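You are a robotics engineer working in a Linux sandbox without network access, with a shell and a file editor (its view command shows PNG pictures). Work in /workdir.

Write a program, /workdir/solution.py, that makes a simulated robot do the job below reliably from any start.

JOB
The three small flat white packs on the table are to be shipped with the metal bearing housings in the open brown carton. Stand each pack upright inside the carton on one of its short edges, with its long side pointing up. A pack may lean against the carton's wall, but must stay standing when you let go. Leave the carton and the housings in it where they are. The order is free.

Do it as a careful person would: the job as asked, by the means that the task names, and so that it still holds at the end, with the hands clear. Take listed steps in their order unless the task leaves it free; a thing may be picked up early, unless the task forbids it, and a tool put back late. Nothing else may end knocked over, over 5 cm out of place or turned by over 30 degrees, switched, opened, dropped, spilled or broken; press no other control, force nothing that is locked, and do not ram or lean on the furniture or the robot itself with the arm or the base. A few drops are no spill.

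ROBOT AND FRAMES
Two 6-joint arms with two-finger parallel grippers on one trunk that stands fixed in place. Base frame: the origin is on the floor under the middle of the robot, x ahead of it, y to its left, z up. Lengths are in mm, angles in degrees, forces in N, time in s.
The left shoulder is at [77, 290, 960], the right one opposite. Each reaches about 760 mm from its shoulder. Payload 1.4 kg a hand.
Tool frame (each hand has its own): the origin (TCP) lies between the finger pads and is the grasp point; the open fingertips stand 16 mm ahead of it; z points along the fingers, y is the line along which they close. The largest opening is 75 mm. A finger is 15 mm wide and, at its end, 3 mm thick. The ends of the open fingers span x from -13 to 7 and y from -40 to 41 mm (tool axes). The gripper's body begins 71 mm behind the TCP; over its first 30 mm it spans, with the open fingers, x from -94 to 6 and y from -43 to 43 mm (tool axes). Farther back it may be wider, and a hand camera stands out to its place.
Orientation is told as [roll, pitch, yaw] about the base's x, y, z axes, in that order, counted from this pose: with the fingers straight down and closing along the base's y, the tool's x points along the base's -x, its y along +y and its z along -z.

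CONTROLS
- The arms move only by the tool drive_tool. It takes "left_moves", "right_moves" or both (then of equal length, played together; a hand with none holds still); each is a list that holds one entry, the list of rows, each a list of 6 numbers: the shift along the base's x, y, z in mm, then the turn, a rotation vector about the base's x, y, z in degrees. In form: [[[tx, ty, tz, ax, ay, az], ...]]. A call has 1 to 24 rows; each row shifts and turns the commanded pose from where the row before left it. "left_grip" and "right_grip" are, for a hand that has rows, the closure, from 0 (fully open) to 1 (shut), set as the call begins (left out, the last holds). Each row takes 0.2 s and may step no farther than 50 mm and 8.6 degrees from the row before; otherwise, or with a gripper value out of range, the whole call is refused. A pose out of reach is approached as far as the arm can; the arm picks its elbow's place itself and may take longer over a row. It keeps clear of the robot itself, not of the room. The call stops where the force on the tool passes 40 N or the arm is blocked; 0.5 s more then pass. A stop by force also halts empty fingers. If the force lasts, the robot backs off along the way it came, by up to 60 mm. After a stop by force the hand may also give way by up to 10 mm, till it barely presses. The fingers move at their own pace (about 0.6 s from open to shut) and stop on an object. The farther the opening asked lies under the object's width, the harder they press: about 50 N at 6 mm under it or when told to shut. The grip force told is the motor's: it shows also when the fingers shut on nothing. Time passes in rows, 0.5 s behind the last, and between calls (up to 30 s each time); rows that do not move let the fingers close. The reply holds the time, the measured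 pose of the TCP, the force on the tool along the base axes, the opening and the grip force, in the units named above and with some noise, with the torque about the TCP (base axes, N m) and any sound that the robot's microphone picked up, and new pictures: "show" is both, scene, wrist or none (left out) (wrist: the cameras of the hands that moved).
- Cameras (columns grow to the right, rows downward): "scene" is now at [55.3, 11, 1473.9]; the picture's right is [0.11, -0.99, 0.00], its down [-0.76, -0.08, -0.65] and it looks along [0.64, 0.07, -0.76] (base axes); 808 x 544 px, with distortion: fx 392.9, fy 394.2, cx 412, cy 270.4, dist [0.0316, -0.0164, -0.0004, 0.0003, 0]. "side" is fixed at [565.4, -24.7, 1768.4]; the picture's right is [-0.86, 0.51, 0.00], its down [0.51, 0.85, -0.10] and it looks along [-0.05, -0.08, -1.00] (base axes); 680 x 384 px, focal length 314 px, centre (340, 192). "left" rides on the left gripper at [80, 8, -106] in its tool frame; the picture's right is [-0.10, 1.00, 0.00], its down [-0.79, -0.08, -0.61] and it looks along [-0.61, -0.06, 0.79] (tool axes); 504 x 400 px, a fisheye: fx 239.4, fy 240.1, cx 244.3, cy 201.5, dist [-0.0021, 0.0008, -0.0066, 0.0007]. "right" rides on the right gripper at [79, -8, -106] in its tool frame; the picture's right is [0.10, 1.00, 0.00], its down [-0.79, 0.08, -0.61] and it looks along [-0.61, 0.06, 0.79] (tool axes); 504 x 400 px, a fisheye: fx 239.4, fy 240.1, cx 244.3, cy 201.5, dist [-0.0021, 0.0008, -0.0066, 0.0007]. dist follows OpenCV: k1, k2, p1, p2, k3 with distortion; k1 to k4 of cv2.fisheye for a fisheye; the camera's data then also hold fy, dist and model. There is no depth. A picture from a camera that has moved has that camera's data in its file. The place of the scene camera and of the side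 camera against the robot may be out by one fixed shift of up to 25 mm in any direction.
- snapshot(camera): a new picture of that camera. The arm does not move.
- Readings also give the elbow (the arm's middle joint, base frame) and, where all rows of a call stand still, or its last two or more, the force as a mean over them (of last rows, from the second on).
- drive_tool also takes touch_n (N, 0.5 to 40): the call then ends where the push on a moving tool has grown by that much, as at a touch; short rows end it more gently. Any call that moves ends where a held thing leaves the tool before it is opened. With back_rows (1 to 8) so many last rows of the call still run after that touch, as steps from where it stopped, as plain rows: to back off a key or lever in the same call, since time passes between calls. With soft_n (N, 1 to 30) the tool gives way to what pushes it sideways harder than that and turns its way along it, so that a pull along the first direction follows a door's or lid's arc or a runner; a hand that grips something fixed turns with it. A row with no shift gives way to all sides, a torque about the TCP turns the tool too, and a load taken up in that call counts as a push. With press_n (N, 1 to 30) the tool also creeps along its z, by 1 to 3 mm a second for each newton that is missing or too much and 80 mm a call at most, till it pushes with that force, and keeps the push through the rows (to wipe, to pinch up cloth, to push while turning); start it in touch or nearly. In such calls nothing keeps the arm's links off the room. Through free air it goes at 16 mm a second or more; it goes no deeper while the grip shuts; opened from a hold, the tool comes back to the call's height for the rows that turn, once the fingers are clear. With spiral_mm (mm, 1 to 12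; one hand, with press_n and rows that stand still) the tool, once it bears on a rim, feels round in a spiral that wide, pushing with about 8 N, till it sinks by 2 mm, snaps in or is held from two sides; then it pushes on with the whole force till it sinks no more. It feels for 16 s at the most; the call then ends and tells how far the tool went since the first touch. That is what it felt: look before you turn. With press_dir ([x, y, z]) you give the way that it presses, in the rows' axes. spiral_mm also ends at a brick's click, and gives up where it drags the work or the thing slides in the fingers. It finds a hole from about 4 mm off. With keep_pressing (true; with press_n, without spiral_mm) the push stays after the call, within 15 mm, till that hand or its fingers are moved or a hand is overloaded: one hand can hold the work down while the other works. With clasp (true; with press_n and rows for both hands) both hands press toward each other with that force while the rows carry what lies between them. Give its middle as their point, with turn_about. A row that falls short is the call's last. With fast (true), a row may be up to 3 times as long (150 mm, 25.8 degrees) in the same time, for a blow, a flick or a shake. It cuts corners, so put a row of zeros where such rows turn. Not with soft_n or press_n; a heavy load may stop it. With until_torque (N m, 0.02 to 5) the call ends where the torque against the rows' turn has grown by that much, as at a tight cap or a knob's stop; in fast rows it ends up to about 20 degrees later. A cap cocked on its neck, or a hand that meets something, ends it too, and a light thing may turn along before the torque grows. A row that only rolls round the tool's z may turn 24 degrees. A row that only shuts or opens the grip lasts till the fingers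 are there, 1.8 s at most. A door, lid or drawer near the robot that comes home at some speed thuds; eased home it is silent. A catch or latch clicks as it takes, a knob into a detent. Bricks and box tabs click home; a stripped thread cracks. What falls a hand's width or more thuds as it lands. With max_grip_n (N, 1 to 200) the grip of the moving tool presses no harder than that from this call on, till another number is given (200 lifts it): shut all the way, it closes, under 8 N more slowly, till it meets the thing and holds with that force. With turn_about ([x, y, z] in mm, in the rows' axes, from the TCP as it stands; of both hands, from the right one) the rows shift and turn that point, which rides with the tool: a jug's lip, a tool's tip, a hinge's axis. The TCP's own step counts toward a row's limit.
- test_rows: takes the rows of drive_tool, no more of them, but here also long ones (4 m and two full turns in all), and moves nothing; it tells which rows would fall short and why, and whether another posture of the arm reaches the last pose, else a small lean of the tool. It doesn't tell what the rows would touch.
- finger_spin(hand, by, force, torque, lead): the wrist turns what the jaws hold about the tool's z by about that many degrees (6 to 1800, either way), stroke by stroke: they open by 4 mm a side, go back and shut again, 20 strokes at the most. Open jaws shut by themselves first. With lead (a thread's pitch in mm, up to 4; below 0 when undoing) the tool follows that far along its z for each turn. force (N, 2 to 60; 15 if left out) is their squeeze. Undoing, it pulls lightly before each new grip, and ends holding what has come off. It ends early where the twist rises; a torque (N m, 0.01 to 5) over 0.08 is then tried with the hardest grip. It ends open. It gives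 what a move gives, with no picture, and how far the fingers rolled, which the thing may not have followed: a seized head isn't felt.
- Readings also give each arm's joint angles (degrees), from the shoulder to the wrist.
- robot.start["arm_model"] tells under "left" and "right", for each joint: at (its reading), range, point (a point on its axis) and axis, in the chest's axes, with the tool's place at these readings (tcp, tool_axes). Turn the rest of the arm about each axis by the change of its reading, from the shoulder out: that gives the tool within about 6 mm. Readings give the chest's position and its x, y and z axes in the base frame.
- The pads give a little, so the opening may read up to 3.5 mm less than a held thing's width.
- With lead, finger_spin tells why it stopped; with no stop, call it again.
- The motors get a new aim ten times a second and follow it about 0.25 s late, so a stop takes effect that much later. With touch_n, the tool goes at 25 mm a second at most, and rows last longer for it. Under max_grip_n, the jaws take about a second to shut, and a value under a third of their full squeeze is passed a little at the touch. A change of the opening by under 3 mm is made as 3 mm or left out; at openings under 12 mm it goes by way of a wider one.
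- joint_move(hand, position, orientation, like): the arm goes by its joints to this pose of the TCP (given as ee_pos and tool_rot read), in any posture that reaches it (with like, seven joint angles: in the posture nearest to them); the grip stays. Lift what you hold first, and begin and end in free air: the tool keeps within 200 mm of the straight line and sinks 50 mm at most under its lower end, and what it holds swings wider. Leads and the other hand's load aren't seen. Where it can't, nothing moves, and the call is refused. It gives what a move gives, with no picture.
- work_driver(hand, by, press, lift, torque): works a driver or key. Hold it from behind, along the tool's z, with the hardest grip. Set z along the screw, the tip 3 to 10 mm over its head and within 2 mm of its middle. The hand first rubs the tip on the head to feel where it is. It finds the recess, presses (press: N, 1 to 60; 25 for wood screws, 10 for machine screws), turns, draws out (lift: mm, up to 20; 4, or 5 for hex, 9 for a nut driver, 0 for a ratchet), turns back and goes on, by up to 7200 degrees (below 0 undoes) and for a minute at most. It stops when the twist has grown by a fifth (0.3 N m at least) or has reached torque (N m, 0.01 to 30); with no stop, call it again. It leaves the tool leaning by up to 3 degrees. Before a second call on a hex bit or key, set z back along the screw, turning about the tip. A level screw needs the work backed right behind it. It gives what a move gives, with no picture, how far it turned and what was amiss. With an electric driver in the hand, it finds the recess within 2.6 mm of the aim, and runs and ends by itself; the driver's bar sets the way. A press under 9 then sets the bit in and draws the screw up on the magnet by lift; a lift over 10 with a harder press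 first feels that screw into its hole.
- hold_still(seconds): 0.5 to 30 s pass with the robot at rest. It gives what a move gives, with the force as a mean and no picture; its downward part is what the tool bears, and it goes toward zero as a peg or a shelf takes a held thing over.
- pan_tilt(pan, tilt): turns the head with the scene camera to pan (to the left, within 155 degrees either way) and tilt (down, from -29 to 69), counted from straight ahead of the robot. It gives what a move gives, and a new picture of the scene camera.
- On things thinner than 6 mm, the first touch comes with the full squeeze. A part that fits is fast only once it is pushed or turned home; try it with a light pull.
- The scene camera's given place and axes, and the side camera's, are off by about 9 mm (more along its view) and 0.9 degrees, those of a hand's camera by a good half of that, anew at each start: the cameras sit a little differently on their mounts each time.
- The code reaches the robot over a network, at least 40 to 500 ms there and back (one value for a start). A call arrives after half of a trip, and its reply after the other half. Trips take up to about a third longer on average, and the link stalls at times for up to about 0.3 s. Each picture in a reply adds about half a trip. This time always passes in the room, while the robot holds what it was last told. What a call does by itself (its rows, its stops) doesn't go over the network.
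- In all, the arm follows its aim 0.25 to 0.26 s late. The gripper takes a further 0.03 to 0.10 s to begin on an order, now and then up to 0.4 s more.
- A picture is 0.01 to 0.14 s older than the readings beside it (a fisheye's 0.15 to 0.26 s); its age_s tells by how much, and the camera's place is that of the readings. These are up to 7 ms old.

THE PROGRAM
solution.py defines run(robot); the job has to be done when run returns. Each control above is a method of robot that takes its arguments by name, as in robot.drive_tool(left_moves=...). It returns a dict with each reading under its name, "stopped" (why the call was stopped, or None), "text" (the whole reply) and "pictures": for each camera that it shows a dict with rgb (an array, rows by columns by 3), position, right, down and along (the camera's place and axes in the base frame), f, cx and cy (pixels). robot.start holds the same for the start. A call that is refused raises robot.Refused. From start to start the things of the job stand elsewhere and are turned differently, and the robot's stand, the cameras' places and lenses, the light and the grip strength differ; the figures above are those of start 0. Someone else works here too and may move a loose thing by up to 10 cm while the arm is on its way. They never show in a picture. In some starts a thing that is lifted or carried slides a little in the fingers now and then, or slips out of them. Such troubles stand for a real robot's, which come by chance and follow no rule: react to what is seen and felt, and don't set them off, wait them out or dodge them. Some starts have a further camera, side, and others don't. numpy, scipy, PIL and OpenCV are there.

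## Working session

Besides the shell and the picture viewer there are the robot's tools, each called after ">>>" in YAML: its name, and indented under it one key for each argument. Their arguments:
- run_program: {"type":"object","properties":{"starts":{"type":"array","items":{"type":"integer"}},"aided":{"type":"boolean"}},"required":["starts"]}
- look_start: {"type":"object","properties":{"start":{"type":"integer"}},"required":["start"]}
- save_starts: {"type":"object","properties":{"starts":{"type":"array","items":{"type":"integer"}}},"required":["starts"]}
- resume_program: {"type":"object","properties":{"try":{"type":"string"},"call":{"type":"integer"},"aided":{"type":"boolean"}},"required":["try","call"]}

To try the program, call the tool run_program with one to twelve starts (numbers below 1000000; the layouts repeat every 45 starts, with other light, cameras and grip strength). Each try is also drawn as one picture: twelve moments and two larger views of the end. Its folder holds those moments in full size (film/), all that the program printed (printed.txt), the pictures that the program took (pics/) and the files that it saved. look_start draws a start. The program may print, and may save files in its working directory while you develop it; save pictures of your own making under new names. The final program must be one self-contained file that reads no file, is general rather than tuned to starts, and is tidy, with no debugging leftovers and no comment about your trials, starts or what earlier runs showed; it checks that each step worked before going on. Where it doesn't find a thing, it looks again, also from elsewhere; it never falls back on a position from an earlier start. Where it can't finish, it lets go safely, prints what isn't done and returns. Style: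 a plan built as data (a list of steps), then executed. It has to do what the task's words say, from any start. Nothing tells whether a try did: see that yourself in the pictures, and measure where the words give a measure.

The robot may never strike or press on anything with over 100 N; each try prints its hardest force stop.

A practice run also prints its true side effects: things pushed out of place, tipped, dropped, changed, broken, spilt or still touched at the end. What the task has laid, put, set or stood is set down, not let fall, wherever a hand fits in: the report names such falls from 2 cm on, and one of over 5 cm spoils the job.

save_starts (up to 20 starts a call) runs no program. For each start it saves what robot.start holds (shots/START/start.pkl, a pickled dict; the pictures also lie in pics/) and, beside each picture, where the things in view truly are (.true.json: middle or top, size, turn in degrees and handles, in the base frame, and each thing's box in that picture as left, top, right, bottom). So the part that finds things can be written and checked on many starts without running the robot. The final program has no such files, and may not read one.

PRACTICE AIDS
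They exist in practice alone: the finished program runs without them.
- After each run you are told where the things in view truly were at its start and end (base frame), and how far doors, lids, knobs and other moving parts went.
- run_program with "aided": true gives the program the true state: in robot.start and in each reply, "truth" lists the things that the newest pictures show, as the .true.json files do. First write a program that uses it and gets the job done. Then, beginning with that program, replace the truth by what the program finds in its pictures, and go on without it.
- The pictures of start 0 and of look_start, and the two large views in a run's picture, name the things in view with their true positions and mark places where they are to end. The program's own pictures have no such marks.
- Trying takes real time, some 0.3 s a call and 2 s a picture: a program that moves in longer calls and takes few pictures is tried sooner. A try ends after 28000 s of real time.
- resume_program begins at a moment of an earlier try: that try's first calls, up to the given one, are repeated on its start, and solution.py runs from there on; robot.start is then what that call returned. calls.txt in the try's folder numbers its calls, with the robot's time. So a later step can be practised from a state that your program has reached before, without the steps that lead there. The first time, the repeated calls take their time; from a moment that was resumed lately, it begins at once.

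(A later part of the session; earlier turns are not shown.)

```bash
cd /workdir && ls && wc -l lib/* && cat mk.sh && cat lib/a_geom.py lib/b_cam.py
```

```text
dev.py
e1.py
e2.py
e3.py
e4.py
e5.py
e6.py
e7.py
e8.py
ed.py
exp
feas.py
g1.py
g2.py
g3.py
gam.py
kin0.py
layouts.py
lg.sh
lib
lib_v1
lib_v2
lib_v3
lib_v4
lib_v5
lib_v6
lib_v7
mk.sh
mont.py
pics
runs
sg.sh
shots
showlog.py
sl.py
solution.py
src
start0
summ.py
summ.txt
summ2.py
t1.py
t10.py
t11.py
t12.py
t13.py
t14.py
t15.py
t16.py
t17.py
t18.py
t19.py
t2.py
t20.py
t21.py
t22.py
t23.py
t24.py
t25.py
t26.py
t27.py
t28.py
t29.py
t3.py
t30.py
t31.py
t32.py
t33.py
t34.py
t35.py
t36.py
t37.py
t38.py
t39.py
t4.py
t40.py
t41.py
t42.py
t43.py
t44.py
t45.py
t46.py
t47.py
t48.py
t49.py
t4b.py
t5.py
t50.py
t51.py
t52.py
t53.py
t54.py
t55.py
t56.py
t57.py
t58.py
t59.py
t6.py
t60.py
t61.py
t62.py
t63.py
t64.py
t65.py
t66.py
t67.py
t68.py
t69.py
t7.py
t70.py
t71.py
t72.py
t73.py
t8.py
t9.py
t_card.py
t_ik.py
v
   152 lib/a_geom.py
   159 lib/b_cam.py
   192 lib/c_find.py
    54 lib/d_belief.py
   186 lib/e_arm.py
   170 lib/f_see.py
    97 lib/g_room.py
   114 lib/g_stray.py
   361 lib/h_plan.py
   542 lib/i_job.py
   157 lib/j_run.py
  2184 total
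#!/bin/bash
cd /workdir; if [ "$1" = final ]; then cat lib/[a-j]_*.py > solution.py; else cat lib/[a-j]_*.py exp/k2.py > solution.py; fi; python -c "import ast;ast.parse(open('solution.py').read())"; wc -l solution.py
import collections
import contextlib
import copy
import functools
import itertools
import math
import types

import cv2
import numpy as np
from scipy.spatial.transform import Rotation

# ----------------------------------------------------------------------------- the things (mm)

TABLE = 750.0                            # height of the table top
TABLE_WIDTH = 700.0
PACK = np.array([70.0, 50.0, 16.0])      # a white card on top of a clear blister
CARTON = np.array([224.0, 144.0, 112.0])
RIM = TABLE + CARTON[2]
FLOOR = TABLE + 3.0                      # the carton's floor
WALL = 3.0
HOUSINGS, HOUSING = 6, np.array([50.0, 40.0, 20.0])
PRESS_BACK, PRESS_UP = 475.0, 130.0      # the press overhangs the table so far from its front edge, and so high
CABLE_OUT, CABLE_UP = 90.0, 230.0        # a cable stands out so far from the press, from this height on
BOSS = (13.0, 30.0)                      # radius of a housing's boss, and its height over the table
PLATE = 11.0                             # height of a housing's base plate over the table

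# ----------------------------------------------------------------------------- poses (4 x 4)

X, Y, Z = np.eye(3)


def unit(v):
    return v / np.maximum(np.linalg.norm(v, axis=-1, keepdims=True), 1e-9)


def shift(v):
    v = np.asarray(v, float)
    pose = np.tile(np.eye(4), v.shape[:-1] + (1, 1))
    pose[..., :3, 3] = v
    return pose


def turn(axis, degrees=1.0):
    v = np.radians(np.asarray(degrees, float))[..., None] * np.asarray(axis, float)
    angle = np.linalg.norm(v, axis=-1)[..., None, None]
    cross = np.zeros(v.shape[:-1] + (4, 4))
    cross[..., [2, 0, 1], [1, 2, 0]], cross[..., [1, 2, 0], [2, 0, 1]] = v, -v
    return np.eye(4) + np.sinc(angle / np.pi) * cross + np.sinc(angle / 2 / np.pi) ** 2 / 2 * cross @ cross


def vector(x, y, z):
    return np.stack(np.broadcast_arrays(x, y, z), -1)


def place(pose):
    return pose[..., :3, 3]


def distance(a, b):
    return np.linalg.norm(place(a) - place(b), axis=-1)


def heading(pose):
    return math.degrees(math.atan2(pose[1, 0], pose[0, 0]))


def carry(pose, points):
    return np.asarray(points, float) @ np.swapaxes(pose[..., :3, :3], -1, -2) + pose[..., None, :3, 3]


def put(tool, part, target):
    """The tool, shifted so that a part that it carries lies at the target."""
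    return shift(place(target) - place(tool @ part)) @ tool


def step_between(a, b):
    """Shift and rotation vector, in the base's axes, that lead from pose a to pose b."""
    return np.r_[place(b) - place(a), np.degrees(Rotation.from_matrix(b[:3, :3] @ a[:3, :3].T).as_rotvec())]


def stepped(pose, step):
    out = turn(step[3:]) @ pose
    out[:3, 3] = place(pose) + step[:3]
    return out


def with_slope(function, x, among=None):
    """A function's value at x and its derivatives there."""
    value = function(x)
    slope = np.zeros((len(value), len(x)))
    for i in range(len(x)) if among is None else among:
        slope[:, i] = (function(x + 0.02 * (np.arange(len(x)) == i)) - value) / 0.02
    return value, slope


def on_table(x, y, yaw, height=0.0):
    return shift(vector(x, y, TABLE + height)) @ turn(Z, yaw)


inv = np.linalg.inv
DOWN = turn(Y, 180)

# ----------------------------------------------------------------------------- the arms' reach

SIDE = {"left": 1.0, "right": -1.0}
OTHER = {"left": "right", "right": "left"}
UPPER_ARM, FOREARM, FOREARM_BEND = 264.0, math.hypot(245.0, 60.0), math.degrees(math.atan2(60.0, 245.0))
WRIST = np.array([-44.0, 0.0, -166.3])   # in the tool's frame
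LIMITS = np.array([[-148, -88, 29, -88, 2, -118], [173, 118, 175, 88, 178, 118]])


def shoulder(hand):
    return np.array([60.0, 300.0 * SIDE[hand], 960.0])


def joints(hand, pose):
    """The six joint angles for tool poses; for a pose that is too far, those of the stretched arm."""
    x, z = pose[..., :3, 0], pose[..., :3, 2]
    wrist = place(pose @ shift(WRIST)) - shoulder(hand)
    swing = np.arctan2(wrist[..., 1], wrist[..., 0])
    c, s = np.cos(swing), np.sin(swing)
    lean = np.arcsin(np.clip(z[..., 1] * c - z[..., 0] * s, -1, 1))
    pitch = np.arctan2(z[..., 0] * c + z[..., 1] * s, -z[..., 2])
    x_out, x_side = x[..., 0] * c + x[..., 1] * s, x[..., 1] * c - x[..., 0] * s
    roll = np.arctan2((x_out * np.sin(pitch) - x[..., 2] * np.cos(pitch)) * np.sin(lean) - x_side * np.cos(lean),
                      -x_out * np.cos(pitch) - x[..., 2] * np.sin(pitch))
    out = np.hypot(wrist[..., 0], wrist[..., 1]) - 20.0 - 74.0 * np.sin(pitch)
    up = wrist[..., 2] + 74.0 * np.cos(pitch)
    span = np.hypot(out, up)
    bend = np.arccos(np.clip((span ** 2 - UPPER_ARM ** 2 - FOREARM ** 2) / (2 * UPPER_ARM * FOREARM), -1, 1))
    q2 = np.degrees(np.arctan2(out, up) - np.arctan2(FOREARM * np.sin(bend), UPPER_ARM + FOREARM * np.cos(bend)))
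    q3 = np.degrees(bend) + FOREARM_BEND
    swing, lean, pitch, roll = np.degrees([swing, lean, pitch, roll])
    side = SIDE[hand]
    return np.stack([-side * swing, q2, q3, 180.0 - pitch - q2 - q3, 90 + side * lean, side * roll], -1)


def bearing(hand, pose):
    """The direction in which a place lies from the shoulder."""
    way = place(pose) - shoulder(hand)
    return np.degrees(np.arctan2(way[..., 1], way[..., 0]))


def tool_pose(hand, q):
    """The tool's pose for joint angles."""
    q1, q2, q3, q4, q5, q6 = np.moveaxis(np.asarray(q, float), -1, 0)
    side = SIDE[hand]
    return (shift(shoulder(hand)) @ turn(Z, -side * q1) @ shift(20 * X) @ turn(Y, q2) @ shift(UPPER_ARM * Z)
            @ turn(Y, q3) @ shift([-60, 0, 245]) @ turn(Y, q4) @ shift(74 * Z) @ turn(X, side * (90 - q5))
            @ turn(Z, -side * q6) @ shift(-WRIST))


# ----------------------------------------------------------------------------- pictures

EDGE_NOISE = 1.5                         # pixels; neighbouring dots of an edge err together


class View:
    """A picture with its lens and the pose that its camera reports."""

    def __init__(self, picture):
        self.rgb = picture["rgb"].astype(np.float32)
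        u, _, vt = np.linalg.svd(np.column_stack([picture["right"], picture["down"], picture["along"]]))
        self.pose = shift(picture["position"])
        self.pose[:3, :3] = u @ vt
        self.focal = np.array([picture["f"], picture.get("fy", picture["f"])], float)
        self.centre = np.array([picture["cx"], picture["cy"]], float)
        self.dist = np.array(picture.get("dist", np.zeros(5)), float)
        self.fisheye = picture.get("model") == "fisheye"
        self.clear = np.ones(self.rgb.shape[:2], np.uint8)
        if self.fisheye:
            rows, columns = np.indices(self.clear.shape)
            self.clear[np.hypot(columns - self.centre[0], rows - self.centre[1]) > 1.03 * self.focal[0]] = 0
        self.clear[:2], self.clear[-2:], self.clear[:, :2], self.clear[:, -2:] = 0, 0, 0, 0
        soft = cv2.GaussianBlur(self.rgb, (0, 0), 0.7)
        self.white = soft.min(2)
        brown = 25 * (np.log(soft[..., 0] + 8) - 1.3 * np.log(soft[..., 2] + 8))
        self.brown = np.minimum(brown, np.percentile(brown[self.clear > 0], 25) + (18 if self.fisheye else 40),
                                dtype=np.float32)
        self.yellow = np.log(soft[..., :2] + 8).mean(2) - np.log(soft[..., 2] + 8)
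        self.card_layers = (self.white ** 3 / 255 ** 2, self.white)
        self.carton_layers = (self.brown, 0.25 * soft[..., 0] - soft[..., 2])

    def pixels(self, points):
        """Where points given in the camera's own frame show in the picture."""
        k, flat, depth = self.dist, points[..., :2], points[..., 2:]
        if self.fisheye:
            r = np.linalg.norm(flat, axis=-1, keepdims=True) + 1e-9
            t = np.arctan2(r, depth)
            return flat / r * t * np.polyval([k[3], k[2], k[1], k[0], 1], t * t) * self.focal + self.centre
        x, y = np.moveaxis(np.clip(flat / np.maximum(depth, 1.0), -2, 2), -1, 0)
        r2 = x * x + y * y
        gain = np.polyval([k[4], k[1], k[0], 1], r2)
        return np.stack([x * gain + 2 * k[2] * x * y + k[3] * (r2 + 2 * x * x),
                         y * gain + 2 * k[3] * x * y + k[2] * (r2 + 2 * y * y)], -1) * self.focal + self.centre

    def project(self, points):
        return self.pixels((np.asarray(points, float) - place(self.pose)) @ self.pose[:3, :3])

    def rays(self, pixels):
        """Unit directions, in the base's axes, in which pixels look."""
        want = (np.asarray(pixels, float) - self.centre) / self.focal
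        m = want.copy()
        for _ in range(6):
            r = np.linalg.norm(m, axis=-1, keepdims=True) + 1e-9
            v = np.concatenate([m * np.sin(r) / r, np.cos(r)] if self.fisheye else [m, np.ones_like(r)], -1)
            m += want - (self.pixels(100 * v) - self.centre) / self.focal
        return unit(v) @ self.pose[:3, :3].T

    def on_level(self, pixels, height):
        v = self.rays(pixels)
        return place(self.pose) + v * ((height - self.pose[2, 3]) / np.minimum(v[..., 2:], -1e-3))

    def hide(self, points, margin=4):
        """Takes what a convex body covers out of the usable part of the picture."""
        ahead = points[unit(points - place(self.pose)) @ self.pose[:3, 2] > 0.3]
        if len(ahead):
            hull = cv2.convexHull(np.round(self.project(ahead)).astype(np.int32))
            cv2.fillConvexPoly(self.clear, hull, 0)
            cv2.polylines(self.clear, [hull], True, 0, 2 * margin + 1)


def sample(image, pixels, how=cv2.INTER_LINEAR):
    flat = np.asarray(pixels, np.float32).reshape(-1, 2)
    padded = np.resize(flat, (len(flat) // 1000 + 1, 1000, 2))
    values = cv2.remap(image, padded[..., 0], padded[..., 1], how, borderMode=cv2.BORDER_CONSTANT)
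    return values.ravel()[:len(flat)].reshape(np.shape(pixels)[:-1])


def dotted(lines, spacing, inset=2.0):
    """Points along lines, each with the line's direction and the way out of the body that it bounds."""
    dots = []
    for a, b, outward in lines:
        length = np.linalg.norm(b - a)
        dots += [(a + (b - a) * s / length, (b - a) / length, outward)
                 for s in np.linspace(inset, length - inset, max(2, int(length / spacing)))]
    return np.moveaxis(np.array(dots), 1, 0)


def card_edges(spacing, flipped):
    half, top = PACK / 2, PACK[2] / 2 * (-Z if flipped else Z)
    return dotted([(top + s * half * a - half * b, top + s * half * a + half * b, s * a)
                   for a, b in ((X, Y), (Y, X)) for s in (1, -1)], spacing)


def box_outline(half, eye, spacing):
    """The edges that bound a box about the origin as it is seen from the eye."""
    lines = []
    for (a, b, c), s, t in itertools.product(((X, Y, Z), (Y, Z, X), (Z, X, Y)), (1, -1), (1, -1)):
        sees_a, sees_b = s * eye @ a > half @ a, t * eye @ b > half @ b
        if sees_a != sees_b:
            middle = half * (s * a + t * b)
            lines.append((middle - half * c, middle + half * c, t * b if sees_a else s * a))
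    return dotted(lines, spacing)


def edge_pixels(view, poses, edges):
    """For poses in the camera's frame: where a body's edge dots show, and the ways along and out of the edges."""
    points, along, outward = edges
    at = view.pixels(carry(poses, points))
    tangent = unit(view.pixels(carry(poses, points + along)) - at)
    normal = tangent[..., ::-1] * [1, -1]
    return at, tangent, normal * np.sign(((view.pixels(carry(poses, points + outward)) - at) * normal).sum(-1))[..., None]


def edge_contrast(view, poses, edges, width=1.5):
    """How clearly, from -1 to 1, a light body at each of the poses stands out along its edges."""
    at, _, normal = edge_pixels(view, inv(view.pose) @ poses, edges)
    light = np.log(view.white + 10)
    fall = sample(light, at - width * normal) - sample(light, at + width * normal)
    return (np.tanh(4 * fall) * sample(view.clear, at, cv2.INTER_NEAREST)).mean(-1)


Fit = collections.namedtuple("Fit", "pose miss share")


def fit_edges(view, layers, edges, guess, doubt, reaches):
    """Moves a body's pose, in the camera's frame, till its edges lie where the picture falls off outward.

    The first of `layers` picks the edge and the second places it. `doubt` is the covariance of the
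    step from `guess` to the true pose. The result holds the pose, a function that weighs any pose
    against the edges found, and the share of the outline that fits."""
    points = edges[0]
    dots, firmness, step = np.arange(len(points)), inv(doubt), np.zeros(6)
    for far in reaches:
        at, tangent, normal = edge_pixels(view, stepped(guess, step), edges)
        offsets = np.arange(-far - 1, far + 1.01, 0.5)
        line = at[:, None] + offsets[:, None] * normal[:, None]
        profiles = [sum(sample(layer, line + k * tangent[:, None]) for k in (-1, 0, 1)) / 3 for layer in layers]
        merit, fall = [profile[:, :-2] - profile[:, 2:] for profile in profiles]
        usable = sample(view.clear, line, cv2.INTER_NEAREST) > 0
        i = (merit * usable[:, :-2] * usable[:, 2:])[:, 1:-1].argmax(1) + 1
        for way in (1, 1, 1, -1, -1):
            i = np.clip(i + way * (fall[dots, i + way] > fall[dots, i]), 1, fall.shape[1] - 2)
        before, peak, after = fall[dots, i - 1], fall[dots, i], fall[dots, i + 1]
        found = offsets[i + 1] + np.clip((before - after) / np.minimum(before - 2 * peak + after, -1e-3), -2, 2) / 4
        visible = usable[:, len(offsets) // 2]
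        good = visible & usable[dots, i] & usable[dots, i + 2] & (peak > 2.0)

        def miss(pose):
            return ((view.pixels(carry(pose, points)) - at) * normal).sum(1) - found

        for _ in range(4):
            r, slope = with_slope(lambda s: miss(stepped(guess, s)), step)
            weight = good / (1 + (r / max(0.6, far / 5)) ** 2) / EDGE_NOISE ** 2
            step = step - np.linalg.solve(slope.T * weight @ slope + firmness, slope.T * weight @ r + firmness @ step)
    pose = stepped(guess, step)
    fits = good & (abs(miss(pose)) < 1.3)
    return Fit(pose, lambda pose: miss(pose) * fits / EDGE_NOISE, fits.sum() / max(visible.sum(), 0.3 * len(dots)))
```

```bash
cd /workdir && cat lib/h_plan.py
```

```text
# ----------------------------------------------------------------------------- choosing the moves

FINGERTIP = shift([7, 0, 16])
TAKE, LET_GO = 66.0, 59.0                # the openings at which a pack is taken, and let go in the carton
CREEP = 4.0                              # how far a pack creeps out of the pads while it is turned between them
SWAY = 10.0                              # degrees by which a pack leans off the wall while its foot slides down it
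OVER_RIM = RIM - FLOOR + 17
LEAST_TILT = 26.0                        # a pack that is gripped with less tilt cannot be turned upright at once
SPOTS = shift([(0, 0, 8), (20, 0, 8), (-20, 0, 8), (0, 12, 8), (0, -12, 8)])   # where a pack may be pressed on
ALL = np.s_[:]


def sift(options, arm, way, *needs):
    """Keeps the options whose way is in reach and meets each need: stages, opening, blocks, least and ample room.

    Ways cost more if they are tight, near the joints' limits, or near poses at which a step has failed."""
    way = np.array(way)
    spare = arm.reach(way).min(0)
    keep, cost = spare > 3.5, options.cost + np.maximum(14 - spare, 0) ** 2 / 16
    for stages, opening, blocks, least, ample in needs:
        clear = room(way[stages][:, keep], opening, blocks).min(0)
        cost[keep] += 0.7 * np.maximum(ample - clear, 0)
        keep[keep] = clear > least
    near = keep & (way[..., 0, 3].min(0) < 400)
    keep[near] = room(way[:, near], 75, TRUNK).min(0) > 18
    options, way = options[keep], way[:, keep]
    options.cost = cost[keep]
    for pose in arm.setbacks:
        apart = np.maximum(distance(way, pose), distance(way @ arm.lens, pose @ arm.lens)).min(0)
        options.cost = options.cost + 8 * np.maximum(1 - apart / 80, 0)
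    return options


def way_to(tool):
    """From hovering to a tool pose at the table."""
    return [shift(up * Z) @ tool @ shift(-back * Z) for up, back in ((50, 45), (18, 40), (10, 18), (0, 0))]


def grip_way(pack, o):
    """From hovering to the grip across the pack's width, near one end."""
    return way_to(pack @ turn(Z, o.end) @ shift(PINCH + CREEP * X) @ turn(X, o.lean) @ turn(Y, -o.tilt) @ DOWN @ inv(PAD))


def grips(options, arm, pack_of, blocks, tilts, leans=(0,)):
    """The options with a grip added. The more the tool is tilted, the less the pack has to swing later."""
    o = options.times(end=(0, 180), tilt=tilts, lean=leans)
    o.cost = o.cost + np.where(o.tilt < LEAST_TILT, 24 - o.tilt / 6, ((44 - o.tilt) / 8) ** 2) + abs(o.lean) / 2
    way = grip_way(pack_of(o), o)
    return sift(o, arm, way + [shift(30 * Z) @ way[-1]], (np.s_[:1], 75, blocks, 12, 18), (np.s_[1:], TAKE, blocks, 5, 13))


def plan_grip(arm, pack, blocks):
    return grips(choices(), arm, lambda o: pack, blocks, np.arange(0, 49, 4), (-4, 0, 4)).cheapest()


def drag_way(arm, pack, move, o):
    """From hovering to the shut fingers' tips on the pack, along the move and up again."""
    tool = turn(Z, bearing(arm.hand, pack) + o.aside) @ turn(Y, -o.tilt) @ turn(Z, o.roll) @ DOWN
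    return [put(tool, FINGERTIP, shift(share * move + up * Z) @ pack @ SPOTS[o.spot])
            for share, up in ((0, 45), (0, 0), (0.25, 0), (0.5, 0), (0.75, 0), (1, 0), (1, 45))]


def presses(arm, pack, blocks):
    """The ways in which an arm can set its fingertips on a pack: on their ends, or on the side of one."""
    o = choices(aside=range(-45, 46, 15), tilt=range(4, 71, 3), roll=range(-105, 106, 15), spot=range(len(SPOTS)))
    o.cost = (o.tilt / 20) ** 2 + abs(o.roll) / 60 + abs(o.aside) / 30 + 3 * (o.spot > 0)
    o = o[(o.tilt < 35) | (abs(o.roll) >= 75)]
    o = sift(o, arm, drag_way(arm, pack, 0 * X, o)[:2], (np.s_[1:], 0, [TABLE_BLOCK], 12.5, 0), (ALL, 0, blocks, 5, 18))
    return o.cheapest_of(o.aside * 100 + o.tilt, 4)


def plan_drag(arm, pressers, pack, blocks, table):
    """A move that draws the pack to where the arm can grip it, and a way for an arm to press on it meanwhile."""
    def move_of(o):
        return place(turn(Z, o.toward) @ shift(vector(o.length, 0, 0)))

    o = choices(length=np.arange(20, 361, 20), toward=np.arange(0, 360, 15))
    o.cost = 7 + o.length / 30
    sweep = np.array([shift(share * move_of(o)) @ pack for share in np.linspace(0.1, 1, 10)])
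    least = min(pack_room(pack, blocks), 14)
    o = o[(pack_room(sweep, blocks).min(0) > least - 1) & (table.margin(sweep[-1]) > min(table.margin(pack), 45) - 1)]
    o = grips(o, arm, lambda o: shift(move_of(o)) @ pack, blocks, (8, 28, 36, 44))
    starts = [(presser, presses(presser, pack, blocks)) for presser in pressers]
    for target in o.cheapest_of(o.length * 360 + o.toward).in_order()[:25]:
        for presser, press in starts:
            press = sift(press, presser, drag_way(presser, pack, move_of(target), press)[2:], (ALL, 0, blocks, 9, 14))
            if len(press):
                return types.SimpleNamespace(cost=target.cost, move=move_of(target), grip=target, arm=presser,
                                             press=press.cheapest())
    return None


def plan_handover(giver, taker, blocks, table):
    """A place on the table at which one arm can lay a pack down and an arm can grip it well."""
    def pack_of(o):
        return on_table(o.x, o.y, o.yaw, PACK[2] / 2)

    o = choices(x=np.arange(280, 700, 30), y=np.arange(-600, 601, 30), yaw=np.arange(0, 360, 15))
    o = o[table.margin(pack_of(o)) > 60]
    o = o[pack_room(pack_of(o), blocks) > 25]
    way = lay_way(giver.held, pack_of(o))
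    o = sift(o, giver, way + way_to(way[-1])[:2], (ALL, 75, blocks, 16, 0))
    o.cost = o.cost + np.maximum(100 - table.margin(pack_of(o)), 0) / 20
    best = grips(o, taker, pack_of, blocks, (28, 36, 44)).cheapest()
    return best and types.SimpleNamespace(cost=best.cost, pack=pack_of(best))


def lay_way(held, pack):
    """From hovering to laying a held pack at a pose. One that hangs steeply is turned flat about its heel,
    and one that is held by its thickness is leaned over so far that it settles flat."""
    if abs(held[1, 2]) > 0.5:
        pack = pack @ shift(17 * Z) @ turn(X, 55)
    rest = min(swing_of(held) - 42, 0)
    tool = pack @ inv(swung(held, rest))
    way = [put(tool, swung(held, share * rest) @ HEEL, pack @ HEEL) for share in (0, 0.33, 0.67, 1)]
    return [shift(35 * Z) @ way[0]] + way


def pivot_way(carton, held, swing, o):
    """Leads the pack's foot against the outside of a wall, till the pack has turned to `swing` between the pads.

    The foot rises a little all the while, so that the wall never pushes along the pack."""
    frame = wall_frame(carton, o.wall, o.along) @ shift([-WALL, 0, RIM - FLOOR]) @ turn(X, o.tip)
    way = []
    for share, clear, depth in ((0, 28, 20), (0, 10, 42), (0, 0, 42), (0.25, 0, 36), (0.5, 0, 31), (0.75, -1, 27),
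                                (1, -4, 25), (1, 14, 20), (1, 22, -20)):
        tilt = (1 - share) * o.tilt + share * (o.extra - swing)
        part = swung(held, share * (swing_of(held) - swing)) @ TOE
        way.append(put(frame @ turn(Y, -tilt) @ DOWN, part, frame @ shift([-clear, 0, -depth])))
    return way


def plan_pivot(arm, carton, held, swing, blocks, table):
    o = choices(wall=range(4), along=np.arange(-72, 73, 24), tip=np.arange(-48, 49, 12), tilt=np.arange(-24, 61, 8),
                extra=(0, 12, 24))
    rise = swing_of(held) + o.tilt
    o.cost = (np.maximum(rise - 40, 0) / 10) ** 2 + (o.tip / 24) ** 2 + o.extra / 10 + abs(o.along) / 72
    o = o[((o.wall % 2 == 1) | (abs(o.along) < 30)) & (rise < 78) & (rise >= o.extra) & (o.extra - swing < 62)]
    o = o[arm.reach(pivot_way(carton, held, swing, o)[-1]) > 3.5]
    way = pivot_way(carton, held, swing, o)
    o.cost = o.cost + abs(arm.angles(way[0])[..., 5]) / 60 + np.clip(80 - table.margin(way[0] @ held), 0, 80) / 16
    others = blocks + [TABLE_BLOCK]
    o = sift(o, arm, way, (np.s_[::2], 50, [carton_block(carton)], 7, 0), (np.s_[::4], 50, others, 16, 22))
    return o[pack_room(np.array(pivot_way(carton, held, swing, o))[:2] @ held, others).min(0) > 12].cheapest()


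def slot_swing(o):
    """The swing at which the pack ends leaning off the wall by `rest` while the tool leans toward it by `lean`."""
    return -o.lean - o.rest


def slot_pose(arm, carton, o, held, off, up, sway=0):
    """The tool, with the pack's heel `off` from the wall and its lowest corner `up` over the floor."""
    up = np.maximum(up, o.drop)
    frame, tip, rise = wall_frame(carton, o.wall, o.along), np.radians(o.tip), up - o.drop
    outward = np.cross(unit(place(frame) - shoulder(arm.hand)), Z)
    tool = turn(outward, o.arch * rise / (OVER_RIM - o.drop)) @ frame @ turn(X, o.tip) @ turn(Y, sway - o.lean) @ DOWN
    side = -PACK[1] / 2 * np.sign(tip) * (1 - np.cos(tip)) - o.slope * rise * np.tan(tip)
    return put(tool, held @ HEEL, frame @ shift(vector(off, side, up + PACK[1] / 2 * abs(np.sin(tip)))))


def slot_way(arm, carton, o, held):
    """Over the rim, down with the foot along the wall into the gap beside the housings, upright, to the floor, out.

    The way out starts straight up, so that a pack which was held on a corner settles back on its edge."""
    sway = np.maximum(SWAY - o.rest, 0)
    off = np.maximum(5.5 - o.rest / 4 - o.drop / 4, 0)
    stages = ((o.inward, OVER_RIM, sway), (0.7 * o.inward, 100, sway), (0.4 * o.inward, 75, sway), (3, 52, sway),
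              (o.drop / 9 - 4, 34, sway), (o.drop / 12 - 3, 9, sway), (off, 9, 0), (off, 0, 0))
    way = [slot_pose(arm, carton, o, held, *stage) for stage in stages]
    frame = wall_frame(carton, o.wall, o.along)
    return way + [frame @ shift(vector(-22 * np.tan(np.radians(o.lean)), o.tip / 4, 22)) @ inv(frame) @ way[-1]]


def walls_of(carton):
    return [Block(carton_middle(carton), CARTON / 2 + [20, 20, 0], 0.0, WALL + 20)]


def find_slots(arm, carton, press):
    """For each place along the walls, the gentlest way for the arm to stand a pack there."""
    def way_of(o):
        return np.array(slot_way(arm, carton, o, held_at(slot_swing(o))))

    walls = walls_of(carton)
    o = choices(wall=range(4), along=np.arange(-72, 73, 6), tip=np.arange(-30, 31, 6), lean=np.arange(-4, 37, 2),
                rest=(3, 7, 11, 16, 21), drop=(0, 9, 16, 26, 35))
    o.cost = (o.tip / 10) ** 2 + ((o.lean - 6) / 12) ** 2 + ((o.rest - 3) / 4) ** 2 + (o.drop / 7) ** 2
    o.cost = o.cost + (abs(o.tip) > 26) * (4 + o.drop / 2)
    o = o[((o.wall % 2 == 1) | (abs(o.along) < 40)) & (slot_swing(o) < 0)].times(arch=(0,), slope=(0,), inward=(0,))
    o = o[arm.reach(slot_pose(arm, carton, o, held_at(slot_swing(o)), 0, o.drop)) > 3.5]
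    o = o.cheapest_of(o.wall * 1000 + o.along, 800)
    o = sift(o, arm, way_of(o)[5:], (np.s_[2:3], LET_GO, walls, 2, 0), (np.s_[:1], 50, walls, 0, 0),
             (np.s_[2:], LET_GO, press + [TABLE_BLOCK], 8, 18))
    o = o.cheapest_of(o.wall * 1000 + o.along, 20).times(arch=(0, 10, 20, 30, 40), slope=(0, 0.5, 1), inward=(14, 28))
    o.cost = o.cost + o.arch / 40 + o.inward / 100
    o = o[arm.reach(way_of(o)).min(0) > 3.5]
    o = o.cheapest_of(o.wall * 1000 + o.along, 60)
    way = way_of(o)
    clear = np.minimum(room(way[:5], 50, walls + press).min(0) + 2, pack_room(way[:3] @ held_at(slot_swing(o)), walls).min(0))
    o.cost = o.cost + np.maximum(10 - clear, 0) / 4 + 3 * np.maximum(4 - clear, 0)
    o = o[clear > 2]
    return o.cheapest_of(o.wall * 1000 + o.along).times(hand=(arm.hand,))


def slot_gap(slots, housings):
    """The width of the free floor along the wall at each slot, as far as the housings have been seen."""
    width = np.full(len(slots), 20.0)
    frames = inv(wall_frame(np.eye(4), slots.wall, slots.along))
    for x, y in housings:
        corners = carry(frames, box_corners(HOUSING / 2) + [x, y, 0])
        beside = (corners[..., 1].min(-1) < PACK[1] / 2 + 2) & (corners[..., 1].max(-1) > -PACK[1] / 2 - 2)
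        width = np.where(beside, np.minimum(width, corners[..., 0].min(-1)), width)
    return width


def slots_fit(arms, carton, slots, packs):
    """Which slots stay open beside each of the standing packs."""
    held = held_at(slot_swing(slots))
    ways = np.array([slot_way(arms[hand], carton, slots, held) for hand in SIDE])
    way = np.where((slots.hand == "left")[:, None, None], *ways)
    carried = np.concatenate([way[[3, 7]] @ held, [standing_pose(carton, slots)]])
    return np.array([(room(way[7], LET_GO, [pack_block(pack)]) > 7) & (room(way[3], 50, [pack_block(pack)]) > 7)
                     & (pack_room(carried, [pack_block(pack)]).min(0) > 8) for pack in packs], bool).reshape(len(packs), len(slots))


def assign(slots, fits, orders):
    """The best of the orders, with a slot for each of its packs.

    An order lists, for each pack, what it costs either hand to get hold of it."""
    best = (np.inf, None, [])
    for name, costs in orders.items():
        picks = np.ix_(*[np.arange(len(slots))] * len(costs))
        total = sum((slots.cost + (1.2 - 0.1 * n) * np.where(slots.hand == "left", *cost))[i]
                    for n, (cost, i) in enumerate(zip(costs, picks)))
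        total = total + sum(300.0 * ~fits[i, j] for i, j in itertools.combinations(picks, 2))
        if total.size and total.min() < best[0]:
            best = (total.min(), name, [slots[[i]].cheapest() for i in np.unravel_index(total.argmin(), total.shape)])
    return best[1:]


def fishing_grip(o):
    """A grip across the width or, on edge, the thickness of a pack, in a frame whose y runs between the gripped faces."""
    grip = shift(vector(o.along, 0, np.where(o.face % 180, PACK[1] / 2 - 8, 3))) @ turn(Z, o.twist)
    return grip @ turn(X, o.lean) @ turn(Y, -o.tilt) @ DOWN @ inv(PAD)


def fishing_way(arm, pack, top, o):
    """From a height down to a grip on a pack that lies anyhow."""
    grip = pack @ turn(X, o.face) @ turn(Z, o.end) @ fishing_grip(o)
    up = unit(Z - grip[..., 2:3, 1] * grip[..., :3, 1])
    outward = np.cross(unit(place(pack) - shoulder(arm.hand)), Z)
    return [put(turn(outward, share ** 2 * o.arch) @ grip, PAD, shift(share * (top - pack[2, 3]) * Z + 22 * up) @ grip @ PAD)
            for share in np.linspace(1, 0, 7)] + [grip]


def plan_fishing(arm, pack, top, blocks, walls):
    """The best grip on a pack that lies anyhow. Fingers that come down askew turn the pack as they close."""
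    o = choices(face=(0, 90, 180, 270), end=(0, 180), tilt=np.arange(-16, 129, 8), lean=(-14, 0, 14),
                twist=(-24, -12, 0, 12, 24), along=(-23, -11, 0, 11), arch=(0,))
    steep = -fishing_way(arm, pack, top, o)[-1][:, 2, 2]
    o.cost = 8 * (1 - steep) + abs(o.lean) / 6 + (o.twist / 10) ** 2 + abs(o.tilt - 30) / 60
    o = o[(steep > 0.6) & ((o.tilt <= 48) | (o.face % 180 == 0) & (o.along < -20))]
    o = o[arm.reach(fishing_way(arm, pack, top, o)[-1]) > 3.5]
    plans = []
    for opening, extra, fitting in ((72, 0, o), (64, 2, o[(o.face % 180 == 0) & (o.twist == 0)]),
                                    (34, 2, o[(o.face % 180 > 0) & (abs(o.twist) < 20)])):
        grip = fishing_way(arm, pack, top, fitting)[-1]
        some = fitting[np.minimum(room(grip, opening, blocks), room(grip, 0.6 * opening, blocks)) > -2].times(arch=(0, 20, 40))
        some.cost = some.cost + extra + some.arch / 30
        some = sift(some, arm, fishing_way(arm, pack, top, some), (np.s_[-1:], opening, blocks, -2, 6),
                    (np.s_[:-1], opening, blocks, -2, 6)).times(opening=(opening,))
        way = np.array(fishing_way(arm, pack, top, some))
        plans += some[pack_room(way[:5] @ inv(way[-1]) @ pack, walls).min(0) > min(pack_room(pack, walls), 0) - 2].in_order()[:1]
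    return min(plans, key=lambda plan: plan.cost, default=None)


def nudge_way(pack, move, top, o):
    """Sets the shut fingers' tips on a pack's upper side and draws it along."""
    upper = abs(pack[2, :3]).argmax()
    crown = place(pack) + pack[:3, upper] * np.sign(pack[2, upper]) * PACK[upper] / 2
    crown = crown + np.multiply.outer(o.ahead, unit(move)) + np.multiply.outer(o.aside, np.cross(Z, unit(move)))
    tool, high = turn(Z, o.yaw) @ turn(Y, -o.tilt) @ turn(X, o.lean) @ DOWN, top - pack[2, 3] - 15
    return [put(tool, shift(16 * Z), shift(crown + share * move + up * Z))
            for share, up in ((0.4, high), (0.25, 0.7 * high), (0.1, 0.4 * high), (0, 10), (0, 0), (1, 0), (1, 25),
                              (0.7, 0.7 * high), (0.4, high))]


def plan_nudge(arm, pack, move, top, blocks):
    """A way to draw a flat pack along, or to tip one over that is on edge; that one is best taken from behind."""
    ahead = (0, 8, 16) if lies_flat(pack) else (-6, -2, 2, 6)
    o = choices(yaw=np.arange(0, 360, 15), tilt=np.arange(-8, 45, 4), lean=np.arange(-30, 31, 10), ahead=ahead,
                aside=(-15, 0, 15))
    o.cost = (o.tilt / 20) ** 2 + (o.lean / 20) ** 2 + (o.ahead - ahead[0]) / 2 + abs(o.aside) / 5
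    o = o[arm.reach(nudge_way(pack, move, top, o)[4]) > 3.5]
    return sift(o, arm, nudge_way(pack, move, top, o), (ALL, 0, blocks, -2, 2)).cheapest()


def lies_flat(pack):
    return abs(pack[2, 2]) > 0.75


def plan_view(arm, carton, points, blocks, away_from=(), facing=Z):
    """A tool pose well above the things from which the camera sees most of the points, from near."""
    middle = shift([*np.mean(points, axis=0)[:2], TABLE])
    o = choices(out=np.arange(-210, 91, 30), aside=(-100, -50, 0, 50, 100), up=(250, 290, 330, 370),
                tilt=range(0, 49, 12), lean=(-16, 0, 16), roll=(-90, -45, 0, 45, 90))
    frame = middle @ turn(Z, bearing(arm.hand, middle))
    o.tool = put(frame @ turn(Y, -o.tilt) @ turn(X, o.lean) @ turn(Z, o.roll) @ DOWN, arm.mount(),
                 frame @ shift(vector(o.out, o.aside, o.up)))
    o.cost = o.up / 100 + abs(o.roll) / 180 + abs(o.lean) / 32 + np.hypot(o.out, o.aside) / 200
    o = o[o.tool[:, 2, 3] > RIM + 45]
    o = sift(o, arm, [o.tool], (ALL, 75, blocks, 45, 0))
    if arm.held is not None:
        o = o[pack_room(o.tool @ arm.held, blocks) > 35]
    if not len(o):
        raise Trouble(f"the {arm.hand} hand's camera cannot get near enough")
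    cameras = o.tool @ arm.mount()
    sight = unit(np.mean(points, axis=0) - place(cameras))
    o.cost = o.cost - 20 * shows(arm.view, cameras, carton, points).mean(-1) - 10 * np.minimum(-sight @ facing, 0.4)
    o.cost = o.cost + 20 * np.maximum(0.85 - (sight * cameras[:, :3, 2]).sum(-1), 0)
    for pose in away_from:
        o.cost = o.cost + np.maximum(70 - distance(o.tool, pose), 0) / 5
    return o.cheapest().tool


def lifted(arm, pose):
    """Joint angles for a pose and for poses above it, with the arm more or less drawn in."""
    o = choices(up=(0, 22, 50, 90, 140, 200), back=(0, -45, 50, 110))
    poses = shift(carry(turn(Z, bearing(arm.hand, pose)), vector(-o.back, 0, o.up))) @ pose
    return np.vstack([arm.angles(pose), np.clip(arm.angles(poses[1:]), LIMITS[0] + 12, LIMITS[1] - 12)])


def plan_travel(arm, goal, blocks, table):
    """Poses on the way to a goal in free air.

    The arm lifts at either end, as far as it takes to keep well clear, and carries a pack low over the table if it can."""
    def leg(a, b):
        way = tool_pose(arm.hand, np.linspace(a, b, 2 + int(abs(b - a).max() / 2.5)))
        clear = np.minimum(room(way, arm.opening, blocks), room(way, arm.opening, TRUNK) + 6)
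        astray = 0
        if arm.held is not None:
            packs = way @ arm.held
            clear = np.minimum(clear, 1.5 * pack_room(packs, blocks))
            astray = np.mean(3 * (table.margin(packs) < 40) + np.maximum(packs[:, 2, 3] - RIM - 60, 0) / 40)
        tightness = np.maximum(36 - np.minimum(clear[1:], clear[:-1]), 0) ** 3 / 400
        return abs(b - a).max() * (1 + astray + tightness.mean()), clear

    firsts, lasts = lifted(arm, arm.tool()), lifted(arm, goal)
    ups, downs = [leg(firsts[0], q) for q in firsts], [leg(q, lasts[0]) for q in lasts]
    least = min(14, ups[0][1][0] - 3, downs[0][1][0] - 3)
    best = (np.inf, None)
    for i, j in sorted(np.ndindex(len(ups), len(downs)), key=lambda pair: ups[pair[0]][0] + downs[pair[1]][0]):
        if ups[i][0] + downs[j][0] + abs(firsts[i] - lasts[j]).max() < best[0]:
            costs, clear = zip(ups[i], leg(firsts[i], lasts[j]), downs[j])
            if sum(costs) < best[0] and np.concatenate(clear).min() > least:
                best = (sum(costs), [tool_pose(arm.hand, q) for q, n in ((firsts[i], i), (lasts[j], j)) if n])
    if best[1] is None:
        arm.fail("has no clear way", goal)
    return best[1] + [goal]
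```

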